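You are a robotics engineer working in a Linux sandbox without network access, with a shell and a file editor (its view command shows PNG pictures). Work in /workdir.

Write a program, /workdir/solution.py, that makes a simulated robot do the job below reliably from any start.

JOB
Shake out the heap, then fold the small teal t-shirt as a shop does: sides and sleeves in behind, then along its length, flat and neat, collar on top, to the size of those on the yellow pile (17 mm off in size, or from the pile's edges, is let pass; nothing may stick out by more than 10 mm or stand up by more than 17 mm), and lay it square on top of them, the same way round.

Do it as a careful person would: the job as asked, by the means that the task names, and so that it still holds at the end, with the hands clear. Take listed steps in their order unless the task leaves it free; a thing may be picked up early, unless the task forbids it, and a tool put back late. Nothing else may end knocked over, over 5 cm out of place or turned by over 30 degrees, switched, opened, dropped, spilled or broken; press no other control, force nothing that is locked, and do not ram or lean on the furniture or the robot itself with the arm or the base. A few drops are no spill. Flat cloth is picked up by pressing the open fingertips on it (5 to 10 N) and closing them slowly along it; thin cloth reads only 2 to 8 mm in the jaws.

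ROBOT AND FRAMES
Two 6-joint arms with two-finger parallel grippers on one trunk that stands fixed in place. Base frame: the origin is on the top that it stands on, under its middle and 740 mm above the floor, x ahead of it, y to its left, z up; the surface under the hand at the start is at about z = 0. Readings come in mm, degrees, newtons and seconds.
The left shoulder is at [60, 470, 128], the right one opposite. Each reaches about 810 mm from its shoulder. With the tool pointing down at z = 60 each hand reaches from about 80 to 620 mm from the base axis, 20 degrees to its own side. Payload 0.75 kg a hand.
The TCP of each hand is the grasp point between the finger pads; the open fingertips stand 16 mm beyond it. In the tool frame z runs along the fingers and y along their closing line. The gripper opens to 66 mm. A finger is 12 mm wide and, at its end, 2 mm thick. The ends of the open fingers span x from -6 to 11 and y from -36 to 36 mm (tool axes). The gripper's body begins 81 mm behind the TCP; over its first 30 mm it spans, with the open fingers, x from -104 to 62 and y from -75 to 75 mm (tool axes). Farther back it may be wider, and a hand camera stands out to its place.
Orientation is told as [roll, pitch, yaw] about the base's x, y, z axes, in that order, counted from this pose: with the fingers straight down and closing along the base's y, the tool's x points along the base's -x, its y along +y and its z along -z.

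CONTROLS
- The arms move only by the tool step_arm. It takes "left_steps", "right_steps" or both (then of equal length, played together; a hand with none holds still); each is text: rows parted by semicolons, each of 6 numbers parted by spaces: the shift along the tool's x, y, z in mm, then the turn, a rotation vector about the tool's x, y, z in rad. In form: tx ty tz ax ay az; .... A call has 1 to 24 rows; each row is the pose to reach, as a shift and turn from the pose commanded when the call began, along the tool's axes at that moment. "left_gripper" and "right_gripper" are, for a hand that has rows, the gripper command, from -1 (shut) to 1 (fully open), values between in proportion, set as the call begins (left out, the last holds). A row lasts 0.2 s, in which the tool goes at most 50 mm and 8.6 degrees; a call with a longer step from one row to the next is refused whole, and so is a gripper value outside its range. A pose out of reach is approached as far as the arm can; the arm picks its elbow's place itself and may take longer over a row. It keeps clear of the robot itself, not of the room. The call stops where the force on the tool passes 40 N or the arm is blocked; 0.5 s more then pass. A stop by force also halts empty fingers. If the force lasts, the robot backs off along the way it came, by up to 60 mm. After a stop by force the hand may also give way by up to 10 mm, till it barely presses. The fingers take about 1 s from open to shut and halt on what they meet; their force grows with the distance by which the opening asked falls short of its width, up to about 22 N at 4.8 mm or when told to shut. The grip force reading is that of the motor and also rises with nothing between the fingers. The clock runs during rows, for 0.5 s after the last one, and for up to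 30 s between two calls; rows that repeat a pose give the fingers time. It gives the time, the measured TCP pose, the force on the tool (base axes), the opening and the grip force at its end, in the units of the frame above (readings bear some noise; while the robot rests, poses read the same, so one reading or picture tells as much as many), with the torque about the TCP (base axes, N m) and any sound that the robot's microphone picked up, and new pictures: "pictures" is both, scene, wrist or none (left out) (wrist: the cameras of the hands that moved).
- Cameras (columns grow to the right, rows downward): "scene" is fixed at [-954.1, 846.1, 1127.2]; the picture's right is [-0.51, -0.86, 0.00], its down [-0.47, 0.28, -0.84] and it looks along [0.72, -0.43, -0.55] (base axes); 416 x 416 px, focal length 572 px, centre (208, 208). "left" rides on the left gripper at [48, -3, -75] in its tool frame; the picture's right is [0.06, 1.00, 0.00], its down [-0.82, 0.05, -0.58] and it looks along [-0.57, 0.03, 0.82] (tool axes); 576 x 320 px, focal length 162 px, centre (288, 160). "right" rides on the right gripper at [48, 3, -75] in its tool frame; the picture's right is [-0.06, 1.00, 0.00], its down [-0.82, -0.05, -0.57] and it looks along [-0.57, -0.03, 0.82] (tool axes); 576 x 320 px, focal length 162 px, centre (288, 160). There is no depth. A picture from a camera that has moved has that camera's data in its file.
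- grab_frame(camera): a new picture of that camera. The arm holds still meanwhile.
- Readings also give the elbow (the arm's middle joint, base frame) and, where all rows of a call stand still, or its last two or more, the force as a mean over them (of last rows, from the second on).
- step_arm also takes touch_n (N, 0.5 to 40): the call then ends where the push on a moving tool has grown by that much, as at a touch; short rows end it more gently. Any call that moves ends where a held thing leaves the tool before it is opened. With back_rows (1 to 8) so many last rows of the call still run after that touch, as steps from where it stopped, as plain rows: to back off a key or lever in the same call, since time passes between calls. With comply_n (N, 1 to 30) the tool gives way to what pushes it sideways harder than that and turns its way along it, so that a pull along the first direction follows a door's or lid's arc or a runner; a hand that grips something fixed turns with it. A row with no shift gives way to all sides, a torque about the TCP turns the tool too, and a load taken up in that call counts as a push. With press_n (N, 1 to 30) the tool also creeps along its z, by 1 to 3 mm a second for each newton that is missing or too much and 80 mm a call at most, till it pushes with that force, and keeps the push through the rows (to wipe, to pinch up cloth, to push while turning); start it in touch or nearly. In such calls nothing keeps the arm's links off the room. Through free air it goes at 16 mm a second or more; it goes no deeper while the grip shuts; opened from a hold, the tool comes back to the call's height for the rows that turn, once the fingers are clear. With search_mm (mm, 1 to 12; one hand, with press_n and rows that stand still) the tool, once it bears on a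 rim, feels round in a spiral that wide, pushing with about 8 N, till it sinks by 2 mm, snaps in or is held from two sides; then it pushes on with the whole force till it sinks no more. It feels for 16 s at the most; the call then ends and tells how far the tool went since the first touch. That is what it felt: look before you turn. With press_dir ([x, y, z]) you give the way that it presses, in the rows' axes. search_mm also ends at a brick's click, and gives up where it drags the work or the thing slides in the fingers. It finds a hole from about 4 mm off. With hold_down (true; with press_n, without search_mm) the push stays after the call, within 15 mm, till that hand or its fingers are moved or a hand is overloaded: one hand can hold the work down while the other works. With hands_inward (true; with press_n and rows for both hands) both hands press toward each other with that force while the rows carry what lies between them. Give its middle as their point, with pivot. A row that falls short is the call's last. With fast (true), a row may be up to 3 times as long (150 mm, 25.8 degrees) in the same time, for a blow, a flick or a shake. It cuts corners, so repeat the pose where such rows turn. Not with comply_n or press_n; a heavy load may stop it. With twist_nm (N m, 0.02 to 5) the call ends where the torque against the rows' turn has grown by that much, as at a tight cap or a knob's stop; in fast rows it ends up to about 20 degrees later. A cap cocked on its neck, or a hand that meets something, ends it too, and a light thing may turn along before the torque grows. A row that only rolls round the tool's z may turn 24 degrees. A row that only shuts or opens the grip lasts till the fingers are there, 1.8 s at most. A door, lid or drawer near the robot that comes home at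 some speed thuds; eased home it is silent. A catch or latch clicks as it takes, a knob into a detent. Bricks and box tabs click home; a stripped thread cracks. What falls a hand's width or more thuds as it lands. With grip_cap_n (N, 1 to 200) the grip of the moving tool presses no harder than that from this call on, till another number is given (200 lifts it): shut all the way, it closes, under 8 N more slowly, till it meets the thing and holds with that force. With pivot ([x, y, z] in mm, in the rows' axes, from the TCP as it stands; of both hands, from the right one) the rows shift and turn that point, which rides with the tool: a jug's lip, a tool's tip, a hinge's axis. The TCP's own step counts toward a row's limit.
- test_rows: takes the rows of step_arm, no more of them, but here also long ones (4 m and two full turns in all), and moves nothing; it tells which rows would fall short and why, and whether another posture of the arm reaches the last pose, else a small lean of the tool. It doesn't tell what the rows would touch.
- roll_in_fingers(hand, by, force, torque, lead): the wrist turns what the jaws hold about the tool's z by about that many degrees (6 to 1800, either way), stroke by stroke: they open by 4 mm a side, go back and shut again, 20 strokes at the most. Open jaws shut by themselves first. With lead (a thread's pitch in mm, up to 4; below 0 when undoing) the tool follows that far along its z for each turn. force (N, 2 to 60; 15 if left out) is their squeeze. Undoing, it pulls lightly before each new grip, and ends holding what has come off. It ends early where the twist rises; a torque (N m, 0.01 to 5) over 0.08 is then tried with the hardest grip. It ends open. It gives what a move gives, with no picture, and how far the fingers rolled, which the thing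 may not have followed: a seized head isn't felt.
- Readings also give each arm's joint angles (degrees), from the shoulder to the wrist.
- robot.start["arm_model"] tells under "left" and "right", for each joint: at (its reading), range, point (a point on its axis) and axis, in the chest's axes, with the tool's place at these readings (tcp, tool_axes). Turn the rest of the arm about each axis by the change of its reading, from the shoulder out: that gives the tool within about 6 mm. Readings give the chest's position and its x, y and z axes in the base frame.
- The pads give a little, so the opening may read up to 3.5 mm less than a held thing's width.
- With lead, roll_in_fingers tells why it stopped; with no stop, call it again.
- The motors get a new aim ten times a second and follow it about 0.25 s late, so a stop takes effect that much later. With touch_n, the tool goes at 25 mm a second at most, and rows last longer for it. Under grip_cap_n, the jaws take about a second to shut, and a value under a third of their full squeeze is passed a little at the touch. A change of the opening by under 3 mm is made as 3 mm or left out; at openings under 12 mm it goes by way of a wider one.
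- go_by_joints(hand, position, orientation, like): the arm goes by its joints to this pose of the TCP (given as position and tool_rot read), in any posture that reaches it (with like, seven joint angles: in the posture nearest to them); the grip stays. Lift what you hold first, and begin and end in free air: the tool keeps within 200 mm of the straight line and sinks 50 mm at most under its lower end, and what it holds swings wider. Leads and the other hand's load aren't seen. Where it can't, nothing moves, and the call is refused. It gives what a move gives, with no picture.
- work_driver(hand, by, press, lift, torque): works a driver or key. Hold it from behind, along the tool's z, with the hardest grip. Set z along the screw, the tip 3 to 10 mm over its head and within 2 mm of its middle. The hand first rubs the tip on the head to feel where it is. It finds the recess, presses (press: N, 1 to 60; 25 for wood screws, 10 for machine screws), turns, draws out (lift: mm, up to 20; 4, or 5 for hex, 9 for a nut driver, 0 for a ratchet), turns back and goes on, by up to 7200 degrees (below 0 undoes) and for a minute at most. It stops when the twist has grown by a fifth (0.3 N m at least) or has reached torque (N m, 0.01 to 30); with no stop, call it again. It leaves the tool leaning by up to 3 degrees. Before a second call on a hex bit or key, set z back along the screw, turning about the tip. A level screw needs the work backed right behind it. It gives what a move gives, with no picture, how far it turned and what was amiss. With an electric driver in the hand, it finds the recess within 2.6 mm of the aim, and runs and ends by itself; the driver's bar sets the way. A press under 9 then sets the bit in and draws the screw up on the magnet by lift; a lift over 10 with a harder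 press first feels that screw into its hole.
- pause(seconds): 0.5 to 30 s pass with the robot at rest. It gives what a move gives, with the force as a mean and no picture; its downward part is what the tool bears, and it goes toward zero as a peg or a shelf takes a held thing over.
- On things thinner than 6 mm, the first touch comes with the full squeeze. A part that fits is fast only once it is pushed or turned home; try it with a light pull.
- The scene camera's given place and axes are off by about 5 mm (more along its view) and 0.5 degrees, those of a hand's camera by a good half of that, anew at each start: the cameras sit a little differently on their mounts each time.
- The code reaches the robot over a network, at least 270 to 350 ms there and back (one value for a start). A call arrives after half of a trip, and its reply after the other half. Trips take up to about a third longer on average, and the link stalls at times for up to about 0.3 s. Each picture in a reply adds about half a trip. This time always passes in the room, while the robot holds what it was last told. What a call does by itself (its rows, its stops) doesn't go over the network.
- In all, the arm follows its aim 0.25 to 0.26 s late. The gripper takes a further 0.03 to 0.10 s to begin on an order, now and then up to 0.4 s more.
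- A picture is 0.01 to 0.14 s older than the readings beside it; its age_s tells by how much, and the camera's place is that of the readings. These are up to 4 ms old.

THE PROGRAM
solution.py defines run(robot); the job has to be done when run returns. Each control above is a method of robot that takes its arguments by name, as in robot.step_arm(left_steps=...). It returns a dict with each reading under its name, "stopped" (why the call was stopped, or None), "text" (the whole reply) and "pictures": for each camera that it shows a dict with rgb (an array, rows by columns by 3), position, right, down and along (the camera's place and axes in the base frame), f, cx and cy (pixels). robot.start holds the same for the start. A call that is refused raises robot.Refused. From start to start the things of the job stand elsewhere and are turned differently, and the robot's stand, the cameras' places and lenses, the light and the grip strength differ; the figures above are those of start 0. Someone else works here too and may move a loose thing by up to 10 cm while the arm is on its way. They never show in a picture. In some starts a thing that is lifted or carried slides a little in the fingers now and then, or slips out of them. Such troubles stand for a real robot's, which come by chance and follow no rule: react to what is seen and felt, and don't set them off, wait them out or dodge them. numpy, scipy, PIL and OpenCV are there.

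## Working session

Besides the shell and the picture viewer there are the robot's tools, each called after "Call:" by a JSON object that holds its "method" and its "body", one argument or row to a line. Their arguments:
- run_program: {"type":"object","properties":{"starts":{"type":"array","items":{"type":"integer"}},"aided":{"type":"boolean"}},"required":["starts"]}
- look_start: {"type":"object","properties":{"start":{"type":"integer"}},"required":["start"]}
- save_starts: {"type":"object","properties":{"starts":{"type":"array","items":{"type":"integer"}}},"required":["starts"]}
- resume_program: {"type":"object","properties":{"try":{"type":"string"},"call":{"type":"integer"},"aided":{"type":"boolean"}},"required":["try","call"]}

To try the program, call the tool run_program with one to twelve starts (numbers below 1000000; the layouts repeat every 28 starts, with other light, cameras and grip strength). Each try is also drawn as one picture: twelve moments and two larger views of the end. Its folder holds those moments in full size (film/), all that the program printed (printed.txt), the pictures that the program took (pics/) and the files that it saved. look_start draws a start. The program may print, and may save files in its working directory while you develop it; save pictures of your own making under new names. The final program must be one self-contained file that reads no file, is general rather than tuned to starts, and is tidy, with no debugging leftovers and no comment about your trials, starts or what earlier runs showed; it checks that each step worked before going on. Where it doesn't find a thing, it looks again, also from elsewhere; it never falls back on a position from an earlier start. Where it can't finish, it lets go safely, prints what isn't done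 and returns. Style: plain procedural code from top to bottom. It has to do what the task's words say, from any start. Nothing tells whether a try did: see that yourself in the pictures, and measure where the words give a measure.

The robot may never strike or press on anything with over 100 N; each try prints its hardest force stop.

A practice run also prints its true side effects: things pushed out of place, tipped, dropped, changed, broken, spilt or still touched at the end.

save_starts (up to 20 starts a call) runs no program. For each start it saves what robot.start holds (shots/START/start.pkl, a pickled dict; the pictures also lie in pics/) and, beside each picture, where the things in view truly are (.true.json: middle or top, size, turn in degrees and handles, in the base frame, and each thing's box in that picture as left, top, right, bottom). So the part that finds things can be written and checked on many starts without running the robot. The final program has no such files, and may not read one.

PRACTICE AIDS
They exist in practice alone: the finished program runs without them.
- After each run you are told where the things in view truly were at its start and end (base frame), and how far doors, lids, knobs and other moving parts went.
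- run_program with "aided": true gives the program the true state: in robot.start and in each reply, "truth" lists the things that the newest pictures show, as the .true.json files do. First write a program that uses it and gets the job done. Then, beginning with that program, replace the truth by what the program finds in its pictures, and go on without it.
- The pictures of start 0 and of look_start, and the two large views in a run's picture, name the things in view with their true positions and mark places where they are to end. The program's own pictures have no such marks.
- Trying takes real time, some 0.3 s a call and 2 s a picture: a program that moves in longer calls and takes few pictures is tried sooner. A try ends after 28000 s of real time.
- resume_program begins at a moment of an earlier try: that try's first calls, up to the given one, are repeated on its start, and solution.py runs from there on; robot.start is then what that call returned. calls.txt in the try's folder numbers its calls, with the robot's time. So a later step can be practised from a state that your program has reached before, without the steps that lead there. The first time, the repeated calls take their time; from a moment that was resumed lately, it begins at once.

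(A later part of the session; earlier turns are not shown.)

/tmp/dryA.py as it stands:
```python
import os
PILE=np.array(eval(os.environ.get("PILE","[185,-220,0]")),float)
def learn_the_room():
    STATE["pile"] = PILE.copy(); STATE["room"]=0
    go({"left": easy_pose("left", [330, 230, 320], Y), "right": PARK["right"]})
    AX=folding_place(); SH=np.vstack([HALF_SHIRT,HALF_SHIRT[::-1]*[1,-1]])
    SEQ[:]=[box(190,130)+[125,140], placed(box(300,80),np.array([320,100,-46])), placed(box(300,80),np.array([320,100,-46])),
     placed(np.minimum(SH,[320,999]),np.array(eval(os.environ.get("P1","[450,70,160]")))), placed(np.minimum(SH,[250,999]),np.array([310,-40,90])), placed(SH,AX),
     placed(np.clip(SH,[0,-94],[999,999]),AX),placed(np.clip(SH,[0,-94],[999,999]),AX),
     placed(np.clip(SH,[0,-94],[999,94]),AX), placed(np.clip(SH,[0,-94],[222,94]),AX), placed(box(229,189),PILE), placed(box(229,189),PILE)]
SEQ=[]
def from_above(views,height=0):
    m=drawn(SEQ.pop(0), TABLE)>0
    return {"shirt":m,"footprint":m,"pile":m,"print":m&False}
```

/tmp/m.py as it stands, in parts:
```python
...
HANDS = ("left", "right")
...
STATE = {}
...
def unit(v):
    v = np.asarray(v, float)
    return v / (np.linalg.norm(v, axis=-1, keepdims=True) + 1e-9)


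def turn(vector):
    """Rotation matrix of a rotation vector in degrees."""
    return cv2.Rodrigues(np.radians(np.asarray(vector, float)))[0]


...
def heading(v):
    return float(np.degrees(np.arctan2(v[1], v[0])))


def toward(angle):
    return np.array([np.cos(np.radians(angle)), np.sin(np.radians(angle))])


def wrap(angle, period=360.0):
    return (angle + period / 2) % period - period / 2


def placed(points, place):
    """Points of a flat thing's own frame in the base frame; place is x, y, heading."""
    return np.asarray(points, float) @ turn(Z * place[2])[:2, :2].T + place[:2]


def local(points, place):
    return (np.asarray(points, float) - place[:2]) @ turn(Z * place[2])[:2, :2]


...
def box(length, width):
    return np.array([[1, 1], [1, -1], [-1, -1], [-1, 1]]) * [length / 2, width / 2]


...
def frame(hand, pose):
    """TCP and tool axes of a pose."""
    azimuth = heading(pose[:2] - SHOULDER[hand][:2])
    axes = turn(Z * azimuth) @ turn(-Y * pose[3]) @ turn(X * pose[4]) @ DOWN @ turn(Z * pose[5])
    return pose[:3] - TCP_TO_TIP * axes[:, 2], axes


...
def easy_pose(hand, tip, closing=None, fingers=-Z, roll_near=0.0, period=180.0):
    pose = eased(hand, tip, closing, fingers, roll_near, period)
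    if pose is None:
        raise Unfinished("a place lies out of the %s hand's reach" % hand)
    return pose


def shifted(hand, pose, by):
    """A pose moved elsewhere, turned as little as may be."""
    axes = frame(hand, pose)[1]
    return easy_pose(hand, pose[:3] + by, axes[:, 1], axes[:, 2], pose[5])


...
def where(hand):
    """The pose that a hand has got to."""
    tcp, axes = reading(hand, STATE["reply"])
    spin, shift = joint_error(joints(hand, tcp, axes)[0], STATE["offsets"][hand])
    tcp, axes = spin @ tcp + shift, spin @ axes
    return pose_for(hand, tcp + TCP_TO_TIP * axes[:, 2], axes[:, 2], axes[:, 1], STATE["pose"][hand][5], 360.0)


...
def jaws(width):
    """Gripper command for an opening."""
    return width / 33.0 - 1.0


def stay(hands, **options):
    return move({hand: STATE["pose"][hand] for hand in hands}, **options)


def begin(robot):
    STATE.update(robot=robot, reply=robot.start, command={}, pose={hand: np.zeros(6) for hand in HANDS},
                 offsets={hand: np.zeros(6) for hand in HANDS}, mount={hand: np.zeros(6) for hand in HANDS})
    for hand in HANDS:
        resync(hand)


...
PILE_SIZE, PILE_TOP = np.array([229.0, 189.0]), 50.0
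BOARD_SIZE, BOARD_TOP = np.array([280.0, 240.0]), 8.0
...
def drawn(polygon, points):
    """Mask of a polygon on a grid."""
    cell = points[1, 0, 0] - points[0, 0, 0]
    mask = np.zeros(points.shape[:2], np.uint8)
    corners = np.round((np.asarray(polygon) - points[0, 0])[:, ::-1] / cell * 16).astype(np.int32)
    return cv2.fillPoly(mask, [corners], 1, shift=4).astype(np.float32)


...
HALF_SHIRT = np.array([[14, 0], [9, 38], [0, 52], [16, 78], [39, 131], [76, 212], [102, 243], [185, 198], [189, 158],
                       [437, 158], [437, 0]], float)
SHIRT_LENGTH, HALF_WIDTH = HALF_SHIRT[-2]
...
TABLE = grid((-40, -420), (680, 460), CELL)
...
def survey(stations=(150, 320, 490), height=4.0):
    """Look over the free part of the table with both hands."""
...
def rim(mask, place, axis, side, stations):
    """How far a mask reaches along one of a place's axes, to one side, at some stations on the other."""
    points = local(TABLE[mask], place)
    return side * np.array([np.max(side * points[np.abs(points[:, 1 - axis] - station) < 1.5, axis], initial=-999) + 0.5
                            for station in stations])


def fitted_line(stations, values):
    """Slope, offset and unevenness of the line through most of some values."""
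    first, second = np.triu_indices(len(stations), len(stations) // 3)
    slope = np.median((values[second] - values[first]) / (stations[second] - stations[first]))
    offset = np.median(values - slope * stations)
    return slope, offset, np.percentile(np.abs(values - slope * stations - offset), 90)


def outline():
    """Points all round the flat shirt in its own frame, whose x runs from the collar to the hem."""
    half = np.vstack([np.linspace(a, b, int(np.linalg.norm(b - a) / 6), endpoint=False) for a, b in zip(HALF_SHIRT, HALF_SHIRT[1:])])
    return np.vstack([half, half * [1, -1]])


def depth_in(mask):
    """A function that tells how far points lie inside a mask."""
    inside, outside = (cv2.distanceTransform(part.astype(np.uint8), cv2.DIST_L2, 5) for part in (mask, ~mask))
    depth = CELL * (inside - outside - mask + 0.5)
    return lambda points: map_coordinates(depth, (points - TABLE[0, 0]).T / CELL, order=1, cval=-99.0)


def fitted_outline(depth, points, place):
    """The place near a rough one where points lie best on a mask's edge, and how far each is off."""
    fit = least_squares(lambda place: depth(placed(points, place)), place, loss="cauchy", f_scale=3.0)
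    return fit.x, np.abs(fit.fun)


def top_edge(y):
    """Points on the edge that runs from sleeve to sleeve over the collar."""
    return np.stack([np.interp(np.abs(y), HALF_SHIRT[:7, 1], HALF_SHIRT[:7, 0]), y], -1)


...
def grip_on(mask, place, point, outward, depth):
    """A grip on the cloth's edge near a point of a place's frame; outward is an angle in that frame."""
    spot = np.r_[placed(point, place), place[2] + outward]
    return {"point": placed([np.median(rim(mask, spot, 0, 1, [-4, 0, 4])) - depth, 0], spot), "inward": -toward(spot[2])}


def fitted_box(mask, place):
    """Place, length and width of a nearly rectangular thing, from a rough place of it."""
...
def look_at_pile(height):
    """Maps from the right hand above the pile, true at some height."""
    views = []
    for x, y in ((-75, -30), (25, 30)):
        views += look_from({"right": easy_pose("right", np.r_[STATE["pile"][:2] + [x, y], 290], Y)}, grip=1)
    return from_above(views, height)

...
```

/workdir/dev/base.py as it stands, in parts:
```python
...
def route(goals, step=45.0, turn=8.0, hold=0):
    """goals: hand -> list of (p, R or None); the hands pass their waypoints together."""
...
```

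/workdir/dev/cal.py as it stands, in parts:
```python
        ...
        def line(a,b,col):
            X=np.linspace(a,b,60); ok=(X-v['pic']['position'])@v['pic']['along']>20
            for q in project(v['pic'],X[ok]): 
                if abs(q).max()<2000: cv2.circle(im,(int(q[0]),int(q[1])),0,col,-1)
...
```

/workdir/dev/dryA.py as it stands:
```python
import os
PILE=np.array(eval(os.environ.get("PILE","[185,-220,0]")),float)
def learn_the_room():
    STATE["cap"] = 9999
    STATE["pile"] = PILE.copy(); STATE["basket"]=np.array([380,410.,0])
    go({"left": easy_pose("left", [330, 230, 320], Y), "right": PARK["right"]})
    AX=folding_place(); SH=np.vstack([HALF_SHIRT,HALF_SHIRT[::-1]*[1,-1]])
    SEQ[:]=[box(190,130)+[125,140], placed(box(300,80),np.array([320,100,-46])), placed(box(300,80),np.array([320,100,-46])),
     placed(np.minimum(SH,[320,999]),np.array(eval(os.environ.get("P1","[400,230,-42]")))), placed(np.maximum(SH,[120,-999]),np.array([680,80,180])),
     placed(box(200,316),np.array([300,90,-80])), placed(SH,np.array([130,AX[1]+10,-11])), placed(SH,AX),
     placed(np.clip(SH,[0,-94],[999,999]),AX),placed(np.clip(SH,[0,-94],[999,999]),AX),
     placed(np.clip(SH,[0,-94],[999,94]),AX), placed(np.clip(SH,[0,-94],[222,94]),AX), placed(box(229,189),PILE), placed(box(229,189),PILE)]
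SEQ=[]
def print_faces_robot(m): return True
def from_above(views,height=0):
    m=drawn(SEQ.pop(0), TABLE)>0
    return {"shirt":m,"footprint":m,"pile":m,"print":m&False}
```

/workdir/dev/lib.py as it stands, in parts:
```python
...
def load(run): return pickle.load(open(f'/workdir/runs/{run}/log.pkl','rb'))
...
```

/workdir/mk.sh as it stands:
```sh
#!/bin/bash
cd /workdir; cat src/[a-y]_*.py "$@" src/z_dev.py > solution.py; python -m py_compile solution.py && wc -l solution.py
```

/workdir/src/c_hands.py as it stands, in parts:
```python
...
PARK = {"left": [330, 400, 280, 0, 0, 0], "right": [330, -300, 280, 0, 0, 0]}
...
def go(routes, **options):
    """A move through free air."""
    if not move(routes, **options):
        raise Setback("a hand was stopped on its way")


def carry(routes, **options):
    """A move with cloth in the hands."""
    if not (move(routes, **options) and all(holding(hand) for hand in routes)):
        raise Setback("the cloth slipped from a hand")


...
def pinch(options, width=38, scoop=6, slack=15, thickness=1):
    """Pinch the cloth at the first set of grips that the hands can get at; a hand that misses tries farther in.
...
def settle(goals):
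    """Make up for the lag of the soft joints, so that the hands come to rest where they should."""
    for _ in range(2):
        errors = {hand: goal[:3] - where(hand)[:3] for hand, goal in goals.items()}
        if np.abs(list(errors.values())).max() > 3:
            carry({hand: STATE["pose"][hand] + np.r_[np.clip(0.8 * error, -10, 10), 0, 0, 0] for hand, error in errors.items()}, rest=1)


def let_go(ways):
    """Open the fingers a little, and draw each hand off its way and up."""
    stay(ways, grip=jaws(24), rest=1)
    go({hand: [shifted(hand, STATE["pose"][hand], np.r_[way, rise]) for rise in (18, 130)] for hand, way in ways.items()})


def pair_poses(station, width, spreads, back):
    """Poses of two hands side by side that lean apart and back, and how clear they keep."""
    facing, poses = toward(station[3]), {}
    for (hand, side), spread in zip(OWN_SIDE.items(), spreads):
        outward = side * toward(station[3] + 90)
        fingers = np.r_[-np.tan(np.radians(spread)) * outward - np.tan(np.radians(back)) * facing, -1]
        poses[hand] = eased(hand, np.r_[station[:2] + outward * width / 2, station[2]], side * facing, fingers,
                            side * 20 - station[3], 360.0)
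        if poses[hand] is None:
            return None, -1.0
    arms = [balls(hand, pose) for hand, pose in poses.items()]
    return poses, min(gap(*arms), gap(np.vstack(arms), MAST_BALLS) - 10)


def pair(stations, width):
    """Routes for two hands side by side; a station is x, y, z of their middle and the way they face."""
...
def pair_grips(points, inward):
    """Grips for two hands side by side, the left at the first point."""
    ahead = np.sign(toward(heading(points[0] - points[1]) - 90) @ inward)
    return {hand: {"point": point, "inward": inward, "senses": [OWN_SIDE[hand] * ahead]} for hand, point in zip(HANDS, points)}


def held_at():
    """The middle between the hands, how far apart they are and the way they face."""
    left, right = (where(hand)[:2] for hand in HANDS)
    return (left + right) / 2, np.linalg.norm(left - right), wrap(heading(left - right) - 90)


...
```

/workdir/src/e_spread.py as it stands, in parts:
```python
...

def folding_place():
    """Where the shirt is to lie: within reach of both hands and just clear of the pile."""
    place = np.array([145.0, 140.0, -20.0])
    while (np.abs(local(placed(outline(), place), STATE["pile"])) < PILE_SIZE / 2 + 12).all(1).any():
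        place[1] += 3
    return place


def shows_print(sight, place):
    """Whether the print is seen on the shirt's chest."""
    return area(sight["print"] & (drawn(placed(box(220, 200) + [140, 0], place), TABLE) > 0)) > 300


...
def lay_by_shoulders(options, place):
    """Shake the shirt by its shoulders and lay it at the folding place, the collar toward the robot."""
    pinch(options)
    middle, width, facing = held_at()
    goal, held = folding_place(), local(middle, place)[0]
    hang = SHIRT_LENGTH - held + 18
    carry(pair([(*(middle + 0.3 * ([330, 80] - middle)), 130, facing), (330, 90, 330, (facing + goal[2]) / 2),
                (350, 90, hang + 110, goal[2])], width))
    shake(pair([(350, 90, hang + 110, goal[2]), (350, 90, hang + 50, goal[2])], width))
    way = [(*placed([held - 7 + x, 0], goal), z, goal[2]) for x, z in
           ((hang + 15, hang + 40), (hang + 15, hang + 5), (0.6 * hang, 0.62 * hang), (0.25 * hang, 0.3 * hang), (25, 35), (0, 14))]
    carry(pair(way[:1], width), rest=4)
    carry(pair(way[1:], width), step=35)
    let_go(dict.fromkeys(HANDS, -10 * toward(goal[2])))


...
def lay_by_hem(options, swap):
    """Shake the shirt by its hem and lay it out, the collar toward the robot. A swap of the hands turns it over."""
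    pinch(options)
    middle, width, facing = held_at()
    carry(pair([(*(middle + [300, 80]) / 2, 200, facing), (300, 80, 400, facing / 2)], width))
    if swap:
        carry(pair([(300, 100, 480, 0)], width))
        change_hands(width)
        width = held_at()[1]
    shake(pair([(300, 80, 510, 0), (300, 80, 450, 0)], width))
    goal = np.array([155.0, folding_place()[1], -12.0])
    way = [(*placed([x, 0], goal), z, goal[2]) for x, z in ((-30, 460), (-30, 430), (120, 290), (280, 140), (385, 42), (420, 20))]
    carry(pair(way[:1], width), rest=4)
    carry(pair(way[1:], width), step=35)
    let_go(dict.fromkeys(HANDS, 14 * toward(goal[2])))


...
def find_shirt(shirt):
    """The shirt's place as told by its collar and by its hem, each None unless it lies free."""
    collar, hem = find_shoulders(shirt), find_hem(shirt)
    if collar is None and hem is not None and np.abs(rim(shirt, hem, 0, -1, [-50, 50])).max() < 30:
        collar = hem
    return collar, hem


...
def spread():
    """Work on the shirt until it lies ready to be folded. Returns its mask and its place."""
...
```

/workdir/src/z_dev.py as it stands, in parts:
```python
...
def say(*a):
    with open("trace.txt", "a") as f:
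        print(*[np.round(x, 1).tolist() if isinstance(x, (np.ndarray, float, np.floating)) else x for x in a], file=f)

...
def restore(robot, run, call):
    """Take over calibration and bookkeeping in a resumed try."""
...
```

```bash
cd /workdir; python - <<'E'
import re
p='src/c_hands.py'; s=open(p).read()
old=s[s.index('def let_go(ways):'):s.index('def pair_poses')]
new='''def let_go(ways):
    """Open the fingers a little, comb the held edge down by drawing each hand its way, and lift the hands."""
    stay(ways, grip=jaws(22), rest=1)
    go({hand: shifted(hand, STATE["pose"][hand], np.r_[way, 4]) for hand, way in ways.items()}, step=14)
    go({hand: shifted(hand, STATE["pose"][hand], Z * 125) for hand in ways})


'''
s=s.replace(old,new); open(p,'w').write(s)

p='src/e_spread.py'; s=open(p).read()
old=s[s.index('def folding_place'):s.index('def shows_print')]
new='''def folding_place():
    """Where the shirt is to lie: within reach of both hands, with room for a finger between its cuff and the board."""
    for angle in np.arange(-19.0, -34, -1):
        place = np.r_[[555, -5] - SHIRT_LENGTH * toward(angle), angle]
        if (np.abs(local(placed([152, -238], place), STATE["pile"])) > BOARD_SIZE / 2 + 6).any():
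            break
    return place


'''
s=s.replace(old,new)
s=s.replace('''((hang + 15, hang + 40), (hang + 15, hang + 5), (0.6 * hang, 0.62 * hang), (0.25 * hang, 0.3 * hang), (25, 35), (0, 14))]''',
'''((hang + 18, hang + 15), (hang - 75, hang - 35), (0.5 * hang, 0.57 * hang), (0.22 * hang, 0.29 * hang), (25, 35), (0, 14))]''')
s=s.replace("let_go(dict.fromkeys(HANDS, -10 * toward(goal[2])))","let_go(dict.fromkeys(HANDS, -22 * toward(goal[2])))")
s=s.replace("goal = np.array([155.0, folding_place()[1], -12.0])","goal = folding_place() + [8, -12, 7]")
s=s.replace("let_go(dict.fromkeys(HANDS, 14 * toward(goal[2])))","let_go(dict.fromkeys(HANDS, 18 * toward(goal[2])))")
open(p,'w').write(s)
E
cat > src/f_fold.py <<'E'

# ---------------------------------------------------------------- folding

FOLDED_SIZE = np.array([224.0, 186.0])


def arc(start, end, height):
    """Points of the flattened half circle on which an edge of the cloth is turned over."""
    angles = np.linspace(0, np.pi, 7)[1:, None]
    flat = start + (end - start) * (1 - np.cos(angles)) / 2
    return np.c_[flat, 14 + (height - 14) * angles / np.pi + 0.4 * np.linalg.norm(end - start) * np.sin(angles)]


def mirrored(point, line):
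    return placed(local(point, line) * [1, -1], line)


def turning(grip, line, height):
    """A grip with the line that it is to be mirrored at, and the spin of the fingers that this takes."""
    spin = wrap(2 * (line[2] - heading(grip["inward"])) + 180)
    return grip | {"line": line, "end": mirrored(grip["point"], line), "spin": spin, "height": height}


def beside(place, y):
    return np.r_[placed([0, y], place), place[2]]


def sleeve_grips(shirt, place, crease):
    side = np.sign(crease)
    spots = [([x, side * y], 62) for x, y in ((143, 220), (125, 230))] + [(top_edge(side * y), 155) for y in (215, 200, 185)]
    return [turning(grip_on(shirt, place, spot, side * outward, 22), beside(place, crease), 16) for spot, outward in spots]


def hem_grips(shirt, place, crease):
    side = np.sign(crease)
    end = rim(shirt, place, 0, 1, side * np.arange(80, 105, 5)).mean()
    widths = side * rim(shirt, place, 1, side, end - np.arange(20, 70, 5))
    inset = 24 + 5 * np.argmax(widths > widths.max() - 10)
    return [turning(grip_on(shirt, place, [end - x, crease], side * 90, 20), beside(place, crease), 12) for x in (inset, inset + 15)]


def turn_over(options):
    """Pinch an edge of the cloth and turn it over. The fingers end pointing back along it and comb it flat."""
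    grips = pinch(options, slack=10)
    routes, ways = {}, {}
    for hand, grip in grips.items():
        route, ways[hand] = [where(hand)], toward(heading(grip["inward"]) + grip["spin"])
        axes, trailing = frame(hand, route[0])[1], unit(np.r_[-0.58 * ways[hand], -1])
        for k, tip in enumerate(arc(route[0][:2], mirrored(grip["held"], grip["line"]), grip["height"]), 1):
            spun = turn(Z * grip["spin"] * k / 6) @ axes
            route.append(easy_pose(hand, tip, spun[:, 1], unit(axes[:, 2] * (6 - k) + trailing * k), route[-1][5], 360.0))
        routes[hand] = route[1:]
    carry(routes, step=25, rest=1)
    settle({hand: route[-1] for hand, route in routes.items()})
    let_go({hand: 25 * way for hand, way in ways.items()})


def crease_of(shirt, place, side):
    """The line of a long edge."""
    stations = np.arange(50, 420, 10.0)
    values = rim(shirt, place, 1, side, stations)
    slope, offset, _ = fitted_line(stations, values)
    say("crease", values[::4].astype(int))
    return np.r_[placed([0, offset], place), place[2] + np.degrees(slope)]


def middle_line(shirt, place):
    """The shirt's place with its axis from the middle of the collar to the middle of the lower body."""
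    collar = fitted_outline(depth_in(shirt), top_edge(np.arange(-110, 111, 4.0)), place)[0][:2]
    stations = np.arange(300, 385, 5.0)
    waist = placed([stations.mean(), np.mean([rim(shirt, place, 1, side, stations) for side in (1, -1)])], place)
    return np.r_[collar, heading(waist - collar)]


def fold_right(shirt, place):
    crease = -FOLDED_SIZE[1] / 2 - V["kr"]
    turn_over({"left": sleeve, "right": hem} for sleeve in sleeve_grips(shirt, place, crease) for hem in hem_grips(shirt, place, crease))
    shirt = survey((190, 450))["shirt"]
    crease_of(shirt, place, -1)
    return shirt


def fold_left(shirt, place):
    for grips in (sleeve_grips, hem_grips)[::V["order"]]:
        turn_over({"left": grip} for grip in grips(shirt, place, FOLDED_SIZE[1] / 2 + V["kl"]))
        shirt = survey((190, 450))["shirt"]
        crease_of(shirt, place, 1)
    return shirt


def end_grips(mask, place, width, outward, depth):
    """Grips for both hands near the corners of one end of a strip."""
    points = [grip_on(mask, place, [0, side * (width / 2 - 24)], outward, depth)["point"] for side in (1, -1)]
    return pair_grips(points, -toward(place[2] + outward))


def fold_length(strip, place):
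    """Bring the hem to the shoulders. Returns the packet's mask."""
    place, size = fitted_box(strip, place)
    say("strip", place, size)
    end = np.mean([grip["point"] for grip in end_grips(strip, place, size[1], 180, V["end"]).values()], axis=0)
    pinch([end_grips(strip, place, size[1], 0, 22)], width=42, thickness=4)
    middle, width, _ = held_at()
    say("hem held", local(middle, place), "end", local(end, place))
    routes = pair([(*point, place[2]) for point in arc(middle, end, 24)], width)
    carry(routes, step=30, rest=1)
    settle({hand: route[-1] for hand, route in routes.items()})
    stay(HANDS, pictures="wrist")
    let_go(dict.fromkeys(HANDS, -25 * toward(place[2])))
    return survey((140, 290), 14)["shirt"]


def stack(packet, place):
    """Lift the packet by its collar end and lay it on the pile, which turns its front up."""
    go({"left": PARK["left"]})
    pile, pile_size = fitted_box(look_at_pile(PILE_TOP - 8)["pile"], STATE["pile"])
    STATE["pile"] = pile
    place, size = fitted_box(packet, place)
    say("piled", pile, pile_size, "packet", place, size)
    pinch([end_grips(packet, place, size[1], 180, 30)], width=48, scoop=20, thickness=10)
    stay(HANDS, pictures="wrist")
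    middle, width, _ = held_at()
    held = local(middle, place)
    say("held", held)
    hang = size[0] / 2 - held[0]
    lift = [(*placed(held + [hang * x, 0], place), z, place[2]) for x, z in ((0.1, 70), (0.5, 190), (0.9, 300))]
    carry(pair(lift, width), step=30, pictures="both")
    start = -size[0] / 2 + 6
    way = [(*placed([x, -held[1]], pile), PILE_TOP + z, pile[2]) for x, z in
           ((start, hang + 40), (start, hang + 10), (start + 0.5 * hang, 0.62 * hang + 10), (-held[0] - 40, 62), (-held[0] - 4, 22))]
    routes = pair([(260, -40, 310, pile[2] / 2), (*placed([0, 50], pile), 305, pile[2])] + way, width)
    carry({hand: route[:3] for hand, route in routes.items()}, step=30, rest=4, pictures="scene")
    carry({hand: route[3:] for hand, route in routes.items()}, step=20, rest=1)
    settle({hand: route[-1] for hand, route in routes.items()})
    stay(HANDS, pictures="both")
    let_go(dict.fromkeys(HANDS, 30 * toward(pile[2])))
    go({"left": PARK["left"]})
    say("laid", *fitted_box(look_at_pile(PILE_TOP + 18)["shirt"], pile))


def pat(hand, spots, closing, height):
    """Press the cloth down with the open fingers at some spots."""
    for spot in spots:
        pose = easy_pose(hand, np.r_[spot, height + 55], closing)
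        go({hand: pose}, grip=jaws(36))
        go({hand: shifted(hand, pose, -40 * Z)}, step=20)
        stay([hand], press_n=7, rest=5)
        go({hand: pose})
E
cat > dev/r1.py <<'E'
def run(robot):
    global V
    V = dict(kr=3, kl=-6, order=1, end=22)
    restore(robot, "020_start123", 66)
    sight = survey((190, 450))
    collar, hem = find_shirt(sight["shirt"])
    place = middle_line(sight["shirt"], fitted_outline(depth_in(sight["shirt"]), outline(), collar)[0])
    say("READY", place)
    shirt = fold_left(fold_right(sight["shirt"], place), place)
    stack(fold_length(shirt, place), place)
    pile = STATE["pile"]
    pat("right", placed([[70, 75], [70, -75]], pile), toward(pile[2]), PILE_TOP + 15)
    look_at_pile(PILE_TOP + 18)
E
cat > dev/x9.py <<'E'
def run(robot):
    global V
    V = dict(kr=3, kl=-6, order=1, end=22)
    begin(robot)
    STATE["cap"] = 340
    learn_the_room()
    say("pile", STATE["pile"], "basket", STATE["basket"])
    shirt, place = spread()
    place = middle_line(shirt, place)
    say("READY", place)
    shirt = fold_left(fold_right(shirt, place), place)
    stack(fold_length(shirt, place), place)
    pile = STATE["pile"]
    pat("right", placed([[70, 75], [70, -75]], pile), toward(pile[2]), PILE_TOP + 15)
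E
sed -i 's/^def print_faces_robot.*$//; s/placed(SH,np.array(\[130,AX\[1\]+10,-11\]))/placed(SH,AX+[-15,0,7])/' dev/dryA.py
./mk.sh dev/x9.py dev/dryA.py && time PILE=[148,-240,-12] python dev/fake.py 015_start1 0 2>&1 | cut -c1-190 | tail -90
```

```text
1357 solution.py
[71] spread>lay_better>lay_by_hem>shake t=162.0 real=12 l:[300, 215, 513, 45, 0, 34] F[-1, 0, 0] o3.0 g0 r:[300, -56, 513, 60, 0, -16] F[0, 0, 0] o3.0 g0 
[72] spread>lay_better>lay_by_hem t=164.6 real=12 l:[164, 285, 463, 21, 0, 42] F[-1, 0, 0] o3.0 g0 r:[94, 23, 463, 51, 0, 7] F[0, 0, 0] o3.0 g0 
[73] spread>lay_better>lay_by_hem t=169.6 real=12 l:[598, 169, 23, 15, 0, 75] F[-1, 0, 0] o3.0 g0 r:[528, -93, 23, 9, 0, -36] F[0, 0, 0] o3.0 g0 
[74] spread>lay_better>lay_by_hem>let_go t=170.8 real=12 l:[598, 169, 23, 15, 0, 75] F[-1, 0, 0] o22.0 g0 r:[528, -93, 23, 9, 0, -36] F[0, 0, 0] o22.0 g0 
[75] spread>lay_better>lay_by_hem>let_go t=172.0 real=12 l:[616, 164, 27, 18, 0, 76] F[-1, 0, 0] o22.0 g0 r:[545, -98, 27, 12, 0, -37] F[0, 0, 0] o22.0 g0 
[76] spread>lay_better>lay_by_hem>let_go t=173.4 real=12 l:[616, 164, 152, 27, 0, 75] F[-1, 0, 0] o22.0 g0 r:[545, -98, 152, 21, 0, -37] F[0, 0, 0] o22.0 g0 
[77] spread>survey t=177.4 real=12 l:[490, 220, 303, 18, 0, -29] F[-1, 0, 0] o66 g0 r:[490, -41, 303, 42, 0, 37] F[0, 0, 0] o66 g0 
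[78] spread>survey t=179.4 real=12 l:[320, 220, 303, 0, 0, -44] F[-1, 0, 0] o66 g0 r:[320, -41, 303, 18, 0, 58] F[0, 0, 0] o66 g0 
[79] spread>survey t=181.4 real=12 l:[150, 220, 303, 0, 0, -70] F[-1, 0, 0] o66 g0 r:[150, -41, 303, 3, 0, 78] F[0, 0, 0] o66 g0 
shoulders [363.0, -13.4, 106.1] 9.0
shoulders [194.3, 187.8, -67.0] 9.600000381469727
shoulders [204.4, -11.2, 75.9] 13.800000190734863
hem [278.0, 180.0, 100.0] 1.0 0.9 2.0
[80] spread>lay_better>lay_by_hem>pinch t=187.0 real=17 l:[407, 202, 140, 4, -4, -235] F[-1, 0, 0] o38.0 g0 r:[149, 145, 140, 25, -10, 53] F[0, 0, 0] o38.0 g0 
[81] spread>lay_better>lay_by_hem>pinch t=188.0 real=17 l:[418, 201, 133, 4, -4, 133] F[-1, 0, 0] o38.0 g0 r:[149, 153, 133, 26, -10, 52] F[0, 0, 0] o38.0 g0 
[82] spread>lay_better>lay_by_hem>pinch>nip t=189.8 real=17 l:[416, 215, 35, 4, -4, 133] F[-1, 0, 0] o38.0 g0 r:[144, 166, 35, 23, -10, 53] F[0, 0, 0] o38.0 g0 
[83] spread>lay_better>lay_by_hem>pinch>nip t=191.2 real=17 l:[416, 213, 5, 4, -4, 133] F[-1, 0, 0] o38.0 g0 r:[144, 166, 6, 17, -10, 54] F[0, 0, 0] o38.0 g0 
[84] spread>lay_better>lay_by_hem>pinch>nip t=192.6 real=17 l:[417, 209, 5, 4, -4, 133] F[-1, 0, 0] o38.0 g0 r:[145, 162, 6, 17, -10, 54] F[0, 0, 0] o38.0 g0 
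[85] spread>lay_better>lay_by_hem>pinch>nip t=194.6 real=17 l:[420, 191, 4, 4, -4, 133] F[-1, 0, 0] o3.0 g0 r:[154, 145, 4, 17, -10, 54] F[0, 0, 0] o3.0 g0 
[86] spread>lay_better>lay_by_hem t=197.8 real=17 l:[387, 183, 403, 27, 0, 89] F[-1, 0, 0] o3.0 g0 r:[213, -24, 403, 33, 0, 18] F[0, 0, 0] o3.0 g0 
[87] spread>lay_better>lay_by_hem>shake t=200.2 real=17 l:[300, 215, 513, 45, 0, 34] F[-1, 0, 0] o3.0 g0 r:[300, -56, 513, 60, 0, -16] F[0, 0, 0] o3.0 g0 
[88] spread>lay_better>lay_by_hem>shake t=203.8 real=17 l:[300, 215, 513, 45, 0, 34] F[-1, 0, 0] o3.0 g0 r:[300, -56, 513, 60, 0, -16] F[0, 0, 0] o3.0 g0 
[89] spread>lay_better>lay_by_hem t=206.4 real=17 l:[164, 285, 463, 21, 0, 42] F[-1, 0, 0] o3.0 g0 r:[94, 24, 463, 51, 0, 7] F[0, 0, 0] o3.0 g0 
[90] spread>lay_better>lay_by_hem t=211.4 real=18 l:[599, 169, 23, 15, 0, 75] F[-1, 0, 0] o3.0 g0 r:[528, -93, 23, 9, 0, -36] F[0, 0, 0] o3.0 g0 
[91] spread>lay_better>lay_by_hem>let_go t=212.6 real=18 l:[599, 169, 23, 15, 0, 75] F[-1, 0, 0] o22.0 g0 r:[528, -93, 23, 9, 0, -36] F[0, 0, 0] o22.0 g0 
[92] spread>lay_better>lay_by_hem>let_go t=213.8 real=18 l:[616, 164, 27, 18, 0, 76] F[-1, 0, 0] o22.0 g0 r:[545, -98, 27, 12, 0, -37] F[0, 0, 0] o22.0 g0 
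[93] spread>lay_better>lay_by_hem>let_go t=215.2 real=18 l:[616, 164, 152, 27, 0, 75] F[-1, 0, 0] o22.0 g0 r:[546, -98, 152, 21, 0, -37] F[0, 0, 0] o22.0 g0 
[94] spread>survey t=219.2 real=18 l:[490, 220, 303, 18, 0, -29] F[-1, 0, 0] o66 g0 r:[490, -41, 303, 42, 0, 37] F[0, 0, 0] o66 g0 
[95] spread>survey t=221.2 real=18 l:[320, 220, 303, 0, 0, -44] F[-1, 0, 0] o66 g0 r:[320, -41, 303, 18, 0, 58] F[0, 0, 0] o66 g0 
[96] spread>survey t=223.2 real=18 l:[150, 220, 303, 0, 0, -70] F[-1, 0, 0] o66 g0 r:[150, -41, 303, 3, 0, 78] F[0, 0, 0] o66 g0 
shoulders [133.5, 158.5, -14.9] 0.6000000238418579
shoulders [133.7, 158.7, -14.9] 0.6000000238418579
shoulders [133.6, 158.4, -14.9] 0.6000000238418579
hem [548.0, 48.0, 344.0] 1.0 0.9 1.0
ready? [134.6, 159.0, -15.0] astray [-15.2, 0.3, 7.0] err -14.4 at [28.8, -107.4] print 0.0
READY [133.6, 158.4, -14.9]
[97] fold_right>turn_over>pinch t=225.8 real=20 l:[213, -80, 133, 9, 0, -88] F[-1, 0, 0] o38.0 g0 r:[495, -92, 133, 11, 3, 56] F[0, 0, 0] o38.0 g0 
[98] fold_right>turn_over>pinch>nip t=227.6 real=20 l:[216, -94, 33, 6, 0, -88] F[-1, 0, 0] o38.0 g0 r:[491, -106, 35, 5, 3, 56] F[0, 0, 0] o38.0 g0 
[99] fold_right>turn_over>pinch>nip t=229.0 real=20 l:[216, -93, 3, 0, 0, -88] F[-1, 0, 0] o38.0 g0 r:[492, -104, 5, 5, 3, 56] F[0, 0, 0] o38.0 g0 
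[100] fold_right>turn_over>pinch>nip t=230.4 real=20 l:[215, -89, 3, 0, 0, -88] F[-1, 0, 0] o38.0 g0 r:[493, -100, 5, 5, 3, 56] F[0, 0, 0] o38.0 g0 
[101] fold_right>turn_over>pinch>nip t=232.4 real=20 l:[211, -70, 3, 0, 0, -88] F[-1, 0, 0] o3.0 g0 r:[498, -82, 4, 5, 3, 56] F[0, 0, 0] o3.0 g0 
[102] dry>fold_right>turn_over t=236.8 real=20 l:[268, 136, 19, 9, -29, -18] F[-1, 0, 0] o3.0 g0 r:[521, 4, 15, 27, -14, 56] F[0, 0, 0] o3.0 g0 
[103] fold_right>turn_over>let_go t=238.0 real=20 l:[268, 136, 19, 9, -29, -18] F[-1, 0, 0] o22.0 g0 r:[521, 4, 15, 27, -14, 56] F[0, 0, 0] o22.0 g0 
[104] fold_right>turn_over>let_go t=239.2 real=20 l:[285, 155, 23, 7, -29, -14] F[-1, 0, 0] o22.0 g0 r:[527, 28, 19, 33, -15, 55] F[0, 0, 0] o22.0 g0 
[105] fold_right>turn_over>let_go t=240.6 real=20 l:[285, 155, 148, 7, -29, -14] F[-1, 0, 0] o22.0 g0 r:[527, 28, 144, 42, -15, 52] F[0, 0, 0] o22.0 g0 
[106] fold_right>survey t=243.6 real=20 l:[190, 220, 303, 0, 0, -63] F[-1, 0, 0] o66 g0 r:[190, -41, 303, 6, 0, 73] F[0, 0, 0] o66 g0 
[107] fold_right>survey t=246.0 real=20 l:[450, 220, 303, 9, 0, -32] F[-1, 0, 0] o66 g0 r:[450, -41, 303, 36, 0, 42] F[0, 0, 0] o66 g0 
crease [-175, -248, -233, -216, -179, -184, -188, -195, -200, -205]
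[108] fold_left>turn_over>pinch t=248.4 real=22 l:[242, 272, 133, -17, -7, -4] F[-1, 0, 0] o38.0 g0 r:[330, -301, 283, 0, 0, 0] F[0, 0, 0] o38.0 g0 
[109] fold_left>turn_over>pinch>nip t=250.2 real=22 l:[251, 282, 35, -17, -7, -4] F[-1, 0, 0] o38.0 g0 
[110] fold_left>turn_over>pinch>nip t=251.6 real=22 l:[250, 282, 5, -17, -7, -4] F[-1, 0, 0] o38.0 g0 !!gaps 484 -10 324 
[111] fold_left>turn_over>pinch>nip t=253.0 real=22 l:[248, 279, 5, -17, -7, -4] F[-1, 0, 0] o38.0 g0 !!gaps 481 -10 324 
[112] fold_left>turn_over>pinch>nip t=255.0 real=22 l:[235, 264, 4, -17, -7, -4] F[-1, 0, 0] o3.0 g0 
[113] dry>fold_left>turn_over t=258.4 real=22 l:[215, 180, 19, -29, 7, -77] F[-1, 0, 0] o3.0 g0 
[114] fold_left>turn_over>settle t=259.6 real=22 l:[215, 180, 17, -29, 7, -77] F[-1, 0, 0] o3.0 g0 
[115] fold_left>turn_over>let_go t=260.8 real=22 l:[215, 180, 17, -29, 7, -77] F[-1, 0, 0] o22.0 g0 
[116] fold_left>turn_over>let_go t=262.0 real=22 l:[221, 156, 21, -29, 7, -78] F[-1, 0, 0] o22.0 g0 
[117] fold_left>turn_over>let_go t=263.4 real=22 l:[221, 156, 146, -29, 7, -78] F[-1, 0, 0] o22.0 g0 
[118] fold_left>survey t=266.0 real=22 l:[190, 220, 303, 0, 0, -63] F[-1, 0, 0] o66 g0 r:[190, -41, 303, 6, 0, 73] F[0, 0, 0] o66 g0 
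[119] fold_left>survey t=268.4 real=22 l:[450, 220, 303, 9, 0, -32] F[-1, 0, 0] o66 g0 r:[450, -41, 303, 36, 0, 42] F[0, 0, 0] o66 g0 
crease [98, 160, 216, 217, 189, 134, 130, 124, 118, 115]
[120] fold_left>turn_over>pinch t=270.6 real=23 l:[588, 143, 133, 22, -1, -16] F[-1, 0, 0] o38.0 g0 r:[330, -301, 283, 0, 0, 0] F[0, 0, 0] o38.0 g0 
[121] fold_left>turn_over>pinch>nip t=272.4 real=23 l:[593, 156, 35, 19, -1, -16] F[-1, 0, 0] o38.0 g0 
[122] fold_left>turn_over>pinch>nip t=273.8 real=23 l:[592, 155, 5, 19, -1, -16] F[-1, 0, 0] o38.0 g0 
[123] fold_left>turn_over>pinch>nip t=275.2 real=23 l:[591, 151, 5, 19, -1, -16] F[-1, 0, 0] o38.0 g0 
[124] fold_left>turn_over>pinch>nip t=277.2 real=23 l:[586, 133, 4, 19, -1, -16] F[-1, 0, 0] o3.0 g0 
[125] dry>fold_left>turn_over t=279.4 real=23 l:[583, 121, 15, 19, 28, -19] F[-1, 0, 0] o3.0 g0 
[126] fold_left>turn_over>settle t=280.6 real=23 l:[582, 121, 13, 19, 28, -19] F[-1, 0, 0] o3.0 g0 
[127] fold_left>turn_over>let_go t=281.8 real=23 l:[582, 121, 13, 19, 28, -19] F[-1, 0, 0] o22.0 g0 
[128] fold_left>turn_over>let_go t=283.0 real=23 l:[576, 97, 17, 24, 29, -19] F[-1, 0, 0] o22.0 g0 
[129] fold_left>turn_over>let_go t=284.4 real=23 l:[576, 97, 142, 30, 29, -16] F[-1, 0, 0] o22.0 g0 
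[130] fold_left>survey t=287.0 real=23 l:[450, 220, 303, 9, 0, -32] F[-1, 0, 0] o66 g0 r:[450, -41, 303, 36, 0, 42] F[0, 0, 0] o66 g0 
[131] fold_left>survey t=289.4 real=23 l:[190, 220, 303, 0, 0, -63] F[-1, 0, 0] o66 g0 r:[190, -41, 303, 6, 0, 73] F[0, 0, 0] o66 g0 
crease [98, 160, 216, 217, 189, 134, 130, 124, 118, 115]
strip [377.3, 107.9, -30.8] [432.7, 288.0]
Traceback (most recent call last):
  File "/workdir/solution.py", line 1338, in run
    main(Spy(robot))
    ~~~~^^^^^^^^^^^^
  File "/workdir/solution.py", line 1267, in run
    stack(fold_length(shirt, place), place)
          ~~~~~~~~~~~^^^^^^^^^^^^^^
  File "/workdir/solution.py", line 1209, in fold_length
    pinch([end_grips(strip, place, size[1], 0, 22)], width=42, thickness=4)
    ~~~~~^^^^^^^^^^^^^^^^^^^^^^^^^^^^^^^^^^^^^^^^^^^^^^^^^^^^^^^^^^^^^^^^^^
  File "/workdir/solution.py", line 615, in pinch
    raise Setback("the hands cannot get at the cloth")
Setback: the hands cannot get at the cloth


real	0m24.706s
user	0m24.541s
sys	0m0.247s
```

```bash
cd /workdir; cat > dev/dryF.py <<'E'
import os
PILE=np.array(eval(os.environ.get("PILE","[185,-220,0]")),float)
OFF=np.array(eval(os.environ.get("OFF","[0,0,0]")),float)
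def learn_the_room():
    STATE["cap"] = 9999
    STATE["pile"] = PILE.copy(); STATE["basket"]=np.array([350,470.,0])
    go({"left": easy_pose("left", [330, 230, 320], Y), "right": PARK["right"]})
CNT={}
def from_above(views,height=0):
    import inspect
    names=[f.function for f in inspect.stack()]
    AX=folding_place()+OFF; SH=np.vstack([HALF_SHIRT,HALF_SHIRT[::-1]*[1,-1]])
    if "look_at_pile" in names: P=placed(box(222,184),PILE)
    elif "fold_length" in names: P=placed(np.clip(SH,[0,-93],[222,93]),AX)
    elif "fold_left" in names:
        CNT["l"]=CNT.get("l",0)+1
        P=placed(np.clip(SH,[0,-93],[999,93]),AX) if CNT["l"]>1 else placed([[14,0],[0,52],[22,93],[270,93],[370,158],[437,158],[437,-93],[22,-93],[0,-52]],AX)
    elif "fold_right" in names: P=placed(np.clip(SH,[0,-93],[999,999]),AX)
    else:
        CNT["s"]=CNT.get("s",0)+1
        P=placed(SH,AX+[8,-12,12]) if CNT["s"]==1 else placed(SH,AX)
    m=drawn(P, TABLE)>0
    return {"shirt":m,"footprint":m,"pile":m,"print":m&False}
E
cat > dev/dryall.sh <<'E'
cd /workdir; rm -rf /tmp/dry; mkdir -p /tmp/dry
python -c "
import numpy as np
for p in np.load('dev/piles.npy').round().astype(int).tolist()[::${2:-1}]: print(str(p).replace(' ',''))" | OMP_NUM_THREADS=1 xargs -P 2 -I{} sh -c 'PILE={} python dev/fake.py 015_start1 0 > "/tmp/dry/o_{}.txt" 2>&1'
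for f in /tmp/dry/o_*.txt; do echo "$(basename "$f") $(grep READY "$f") $(grep -h '!!' "$f" | sed 's/ t=.*!!gaps/ /; s/^\[[0-9]*\] //; s/.*>\([a-z_]*>[a-z_]*\)/\1/' | tr '\n' ';' | cut -c1-${1:-200}) $(grep -h 'Error\|Unfinished\|Setback' "$f" | tail -1)"; done
E
cat dev/fake.py | head -70; ./mk.sh dev/x9.py dev/dryF.py && time bash dev/dryall.sh 200 2
```

```text
"""Kinematic stand-in to catch code errors and bad postures."""
import sys, pickle, numpy as np, os
def capsules(G,h,q,Q):
    ch,b=G['joints'](h,q,Q); s,e,w=ch[0][0],ch[2][0],ch[3][0]
    P=[(p,35) for p in np.linspace(s,e,8)]+[(p,33) for p in np.linspace(e,w,8)]+[(p,38) for p in np.linspace(w,q-Q[:,2]*100,4)]
    P+=[(q+Q@np.array(v),r) for v,r in (((0,52,-95),25),((0,-52,-95),25),((-80,0,-105),28),((45,0,-90),22),((0,25,-45),20),((0,-25,-45),20),((0,0,0),14))]
    return np.array([p for p,_ in P]),np.array([r for _,r in P])
MAST=(np.vstack([np.linspace([0,0,100],[-160,0,570],16),[[0,0,20],[0,0,60],[-110,0,670]]]),np.r_[[18]*16,50,38,60])
def gap(a,b): return (np.linalg.norm(a[0][:,None]-b[0][None],axis=-1)-a[1][:,None]-b[1][None]).min()
def dry(path, start, verbose=True):
    G={}; exec(compile(open(path).read(),path,'exec'),G)
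    from scipy.spatial.transform import Rotation as Rot
    class Refused(Exception): pass
    class Fake:
        def __init__(s): s.start=start; s.r=dict(start); s.Refused=Refused
        def step_arm(s,**kw):
            r=s.r=dict(s.r); r['stopped']=None
            for k in list(r):
                if 'out of reach' in k: del r[k]
            T={}
            for h in G['HANDS']:
                p,R=G['reading'](h,r); T[h]=[(p,R)]
                if h+'_steps' not in kw: continue
                rows=[np.array(x.split(),float) for x in kw[h+'_steps'].split(';')]
                T[h]=[(p+R@v[:3],R@Rot.from_rotvec(v[3:]).as_matrix()) for v in rows]; q,Q=T[h][-1]
                r[h+'_position']=q.round(1).tolist(); r[h+'_tool_rot']=Rot.from_matrix(Q@G['DOWN']).as_euler('xyz',degrees=True).round(2).tolist()
                if h+'_gripper' in kw: r[h+'_opening']=max(3.0,(kw[h+'_gripper']+1)*33)
            W={}
            for i in range(len(rows)):
                C={}
                for h in G['HANDS']:
                    q,Q=T[h][min(i,len(T[h])-1)]; C[h]=c=capsules(G,h,q,Q)
                    ch,b=G['joints'](h,q,Q); d=np.linalg.norm(ch[3][0]-ch[0][0]); off=abs(ch[1][1]@Q[:,2])
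                    if d>598 or d<170 or b>124 or (b<17 and off>0.03): W[h+' reach']=(q.round(),round(d),round(b),round(off,2))
                    if gap(c,MAST)<20: W[h+' mast']=(q.round(),round(gap(c,MAST)))
                    if (c[0][:,1]-c[1]).min()<-570: W[h+' wall']=(q.round(),round((c[0][:,1]-c[1]).min()))
                    if (c[0][8:-1,2]-c[1][8:-1]).min()<3: W[h+' table']=(q.round(),round((c[0][8:-1,2]-c[1][8:-1]).min()))
                if gap(*C.values())<15: W['arms']=(q.round(),round(gap(*C.values())))
            if W: G['say']('   !!',W)
            r['t']+=0.8+0.2*len(rows)
            return r
        def grab_frame(s,**kw): return s.r
        def pause(s,**kw): return s.r
    d='/tmp/dry/%d'%os.getpid(); os.makedirs(d,exist_ok=True); os.chdir(d); open('trace.txt','w')
    G['run'](Fake())
    if verbose: print('\n'.join(l[:190] for l in open('trace.txt').read().split('\n') if not l.startswith('      T')))
if __name__=='__main__':
    L=pickle.load(open(f'/workdir/runs/{sys.argv[1]}/log.pkl','rb'))
    dry('/workdir/solution.py',L[int(sys.argv[2])],len(sys.argv)<4)
1363 solution.py
o_[130,-244,-5].txt READY [148.7, 159.1, -22.0]    !! {'right wall': (array([  91., -282.,  290.]), -574)}; 
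o_[138,-239,-8].txt READY [148.7, 159.1, -22.0]    !! {'right wall': (array([  70., -277.,  305.]), -571)};   !! {'right wall': (array([  88., -275.,  295.]), -573)}; 
o_[138,-254,-8].txt READY [143.5, 145.0, -20.0]    !! {'arms': (array([126.,  73.,  53.]), 14)};   !! {'arms': (array([127.,  73.,  23.]), 14)};   !! {'arms': (array([131.,  72.,  23.]), 13)};   !! {'arms': (array([142.,  67.,  23.]), 15)};   !! {' 
o_[151,-212,9].txt READY [172.9, 208.5, -29.2] pinch>nip  541 4 324 ; Setback: the hands cannot get at the cloth
o_[151,-251,-19].txt READY [140.8, 136.9, -18.9] pinch>nip  183 -18 43 ;pinch>nip  184 -18 43 ;   !! {'arms': (array([127.,  64.,  54.]), 15)};   !! {'arms': (array([128.,  64.,  23.]), 14)};   !! {'arms': (array([131.,  62.,  23.]), 14)};   !! {'ar 
o_[152,-230,-21].txt READY [152.1, 166.7, -23.1] pinch>nip  135 -2 43 ; 
o_[161,-192,-1].txt READY [179.8, 220.4, -31.0]  Setback: the hands cannot get at the cloth
o_[173,-224,-19].txt READY [161.7, 187.8, -26.0] pinch>nip  118 4 43 ;pinch>nip  542 -5 319 ;pinch>nip  539 -5 319 ; 
o_[178,-225,4].txt READY [161.7, 187.8, -26.0] pinch>nip  118 4 43 ;pinch>nip  542 -5 274 ;pinch>nip  539 -5 274 ; 
o_[180,-235,-5].txt READY [154.4, 173.3, -24.0] pinch>nip  538 -5 317 ;pinch>nip  27 41 3 ;pinch>nip  26 41 6 ;   !! {'right wall': (array([ 133., -298.,  216.]), -570)}; 
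o_[185,-220,1].txt READY [164.5, 194.2, -27.1]  
o_[189,-228,-16].txt READY [161.7, 187.8, -26.0] pinch>nip  118 4 43 ;pinch>nip  542 -5 317 ;pinch>nip  539 -5 317 ; 
o_[201,-246,-11].txt READY [152.1, 166.7, -23.1] pinch>nip  135 -2 43 ; 
o_[96,-226,-17].txt READY [146.6, 152.3, -21.1]    !! {'right wall': (array([  48., -253.,  311.]), -570)};   !! {'right wall': (array([  52., -268.,  291.]), -574)}; 
real	2m15.019s
user	4m21.171s
sys	0m2.497s
```

```bash
cd /tmp/dry; for f in "o_[151,-212,9].txt" "o_[161,-192,-1].txt"; do grep -B3 -A16 Traceback "$f" | grep -v '^ *[~^]*$' | cut -c1-150; done; grep -B1 -A1 '!!' "o_[180,-235,-5].txt" | cut -c1-200 | head -30
```

```text
[55] fold_left>survey t=116.8 real=11 l:[190, 219, 303, 0, 0, -63] F[-1, 0, 0] o66 g0 r:[189, -40, 303, 6, 0, 73] F[0, 0, 0] o66 g0 
crease [92, 91, 92, 92, 92, 93, 93, 92, 92, 93]
strip [367.1, 99.2, -28.9] [431.7, 187.3]
Traceback (most recent call last):
  File "/workdir/solution.py", line 1344, in run
    main(Spy(robot))
  File "/workdir/solution.py", line 1267, in run
    stack(fold_length(shirt, place), place)
  File "/workdir/solution.py", line 1209, in fold_length
    pinch([end_grips(strip, place, size[1], 0, 22)], width=42, thickness=4)
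  File "/workdir/solution.py", line 615, in pinch
    raise Setback("the hands cannot get at the cloth")
Setback: the hands cannot get at the cloth
[55] fold_left>survey t=117.4 real=11 l:[189, 219, 303, 0, 0, -63] F[-1, 0, 0] o66 g0 r:[190, -40, 303, 6, 0, 73] F[0, 0, 0] o66 g0 
crease [92, 94, 93, 93, 93, 92, 92, 92, 93, 92]
strip [370.6, 106.0, -31.1] [433.0, 186.8]
Traceback (most recent call last):
  File "/workdir/solution.py", line 1344, in run
    main(Spy(robot))
  File "/workdir/solution.py", line 1267, in run
    stack(fold_length(shirt, place), place)
  File "/workdir/solution.py", line 1209, in fold_length
    pinch([end_grips(strip, place, size[1], 0, 22)], width=42, thickness=4)
  File "/workdir/solution.py", line 615, in pinch
    raise Setback("the hands cannot get at the cloth")
Setback: the hands cannot get at the cloth
[33] fold_left>turn_over>pinch>nip t=74.6 real=13 l:[377, 319, 35, -2, -5, 25] F[-1, 0, 0] o38.0 g0 
[34] fold_left>turn_over>pinch>nip t=76.0 real=13 l:[377, 318, 5, -2, -5, 25] F[-1, 0, 0] o38.0 g0 !!gaps 538 -5 317 
[35] fold_left>turn_over>pinch>nip t=77.4 real=13 l:[374, 316, 5, -2, -5, 25] F[-1, 0, 0] o38.0 g0 
--
[73] dry>stack>pinch>nip t=156.2 real=17 l:[192, 232, 36, 15, -11, 53] F[-1, 0, 0] o48.0 g0 r:[138, 108, 41, 21, -26, 15] F[0, 0, 0] o48.0 g0 
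[74] dry>stack>pinch>nip t=157.6 real=17 l:[194, 232, 5, 15, -11, 53] F[-1, 0, 0] o48.0 g0 r:[140, 107, 10, 21, -26, 15] F[0, 0, 0] o48.0 g0 !!gaps 27 41 3 
[75] dry>stack>pinch>nip t=159.0 real=17 l:[197, 230, 5, 15, -11, 53] F[-1, 0, 0] o48.0 g0 r:[144, 106, 10, 21, -26, 15] F[0, 0, 0] o48.0 g0 !!gaps 26 41 6 
[76] dry>stack>pinch>nip t=161.2 real=17 l:[219, 221, 5, 15, -11, 53] F[-1, 0, 0] o3.0 g0 r:[163, 93, 10, 21, -26, 15] F[0, 0, 0] o3.0 g0 
--
[79] dry>stack t=170.4 real=19 l:[84, -156, 277, 48, -5, 5] F[-1, 0, 0] o3.0 g0 r:[71, -296, 277, -18, 0, 1] F[0, 0, 0] o3.0 g0 
   !! {'right wall': (array([ 133., -298.,  216.]), -570)}
[80] dry>stack t=174.4 real=19 l:[257, -171, 75, 46, -16, 15] F[-1, 0, 0] o3.0 g0 r:[244, -311, 75, 0, 0, -44] F[0, 0, 0] o3.0 g0 
```

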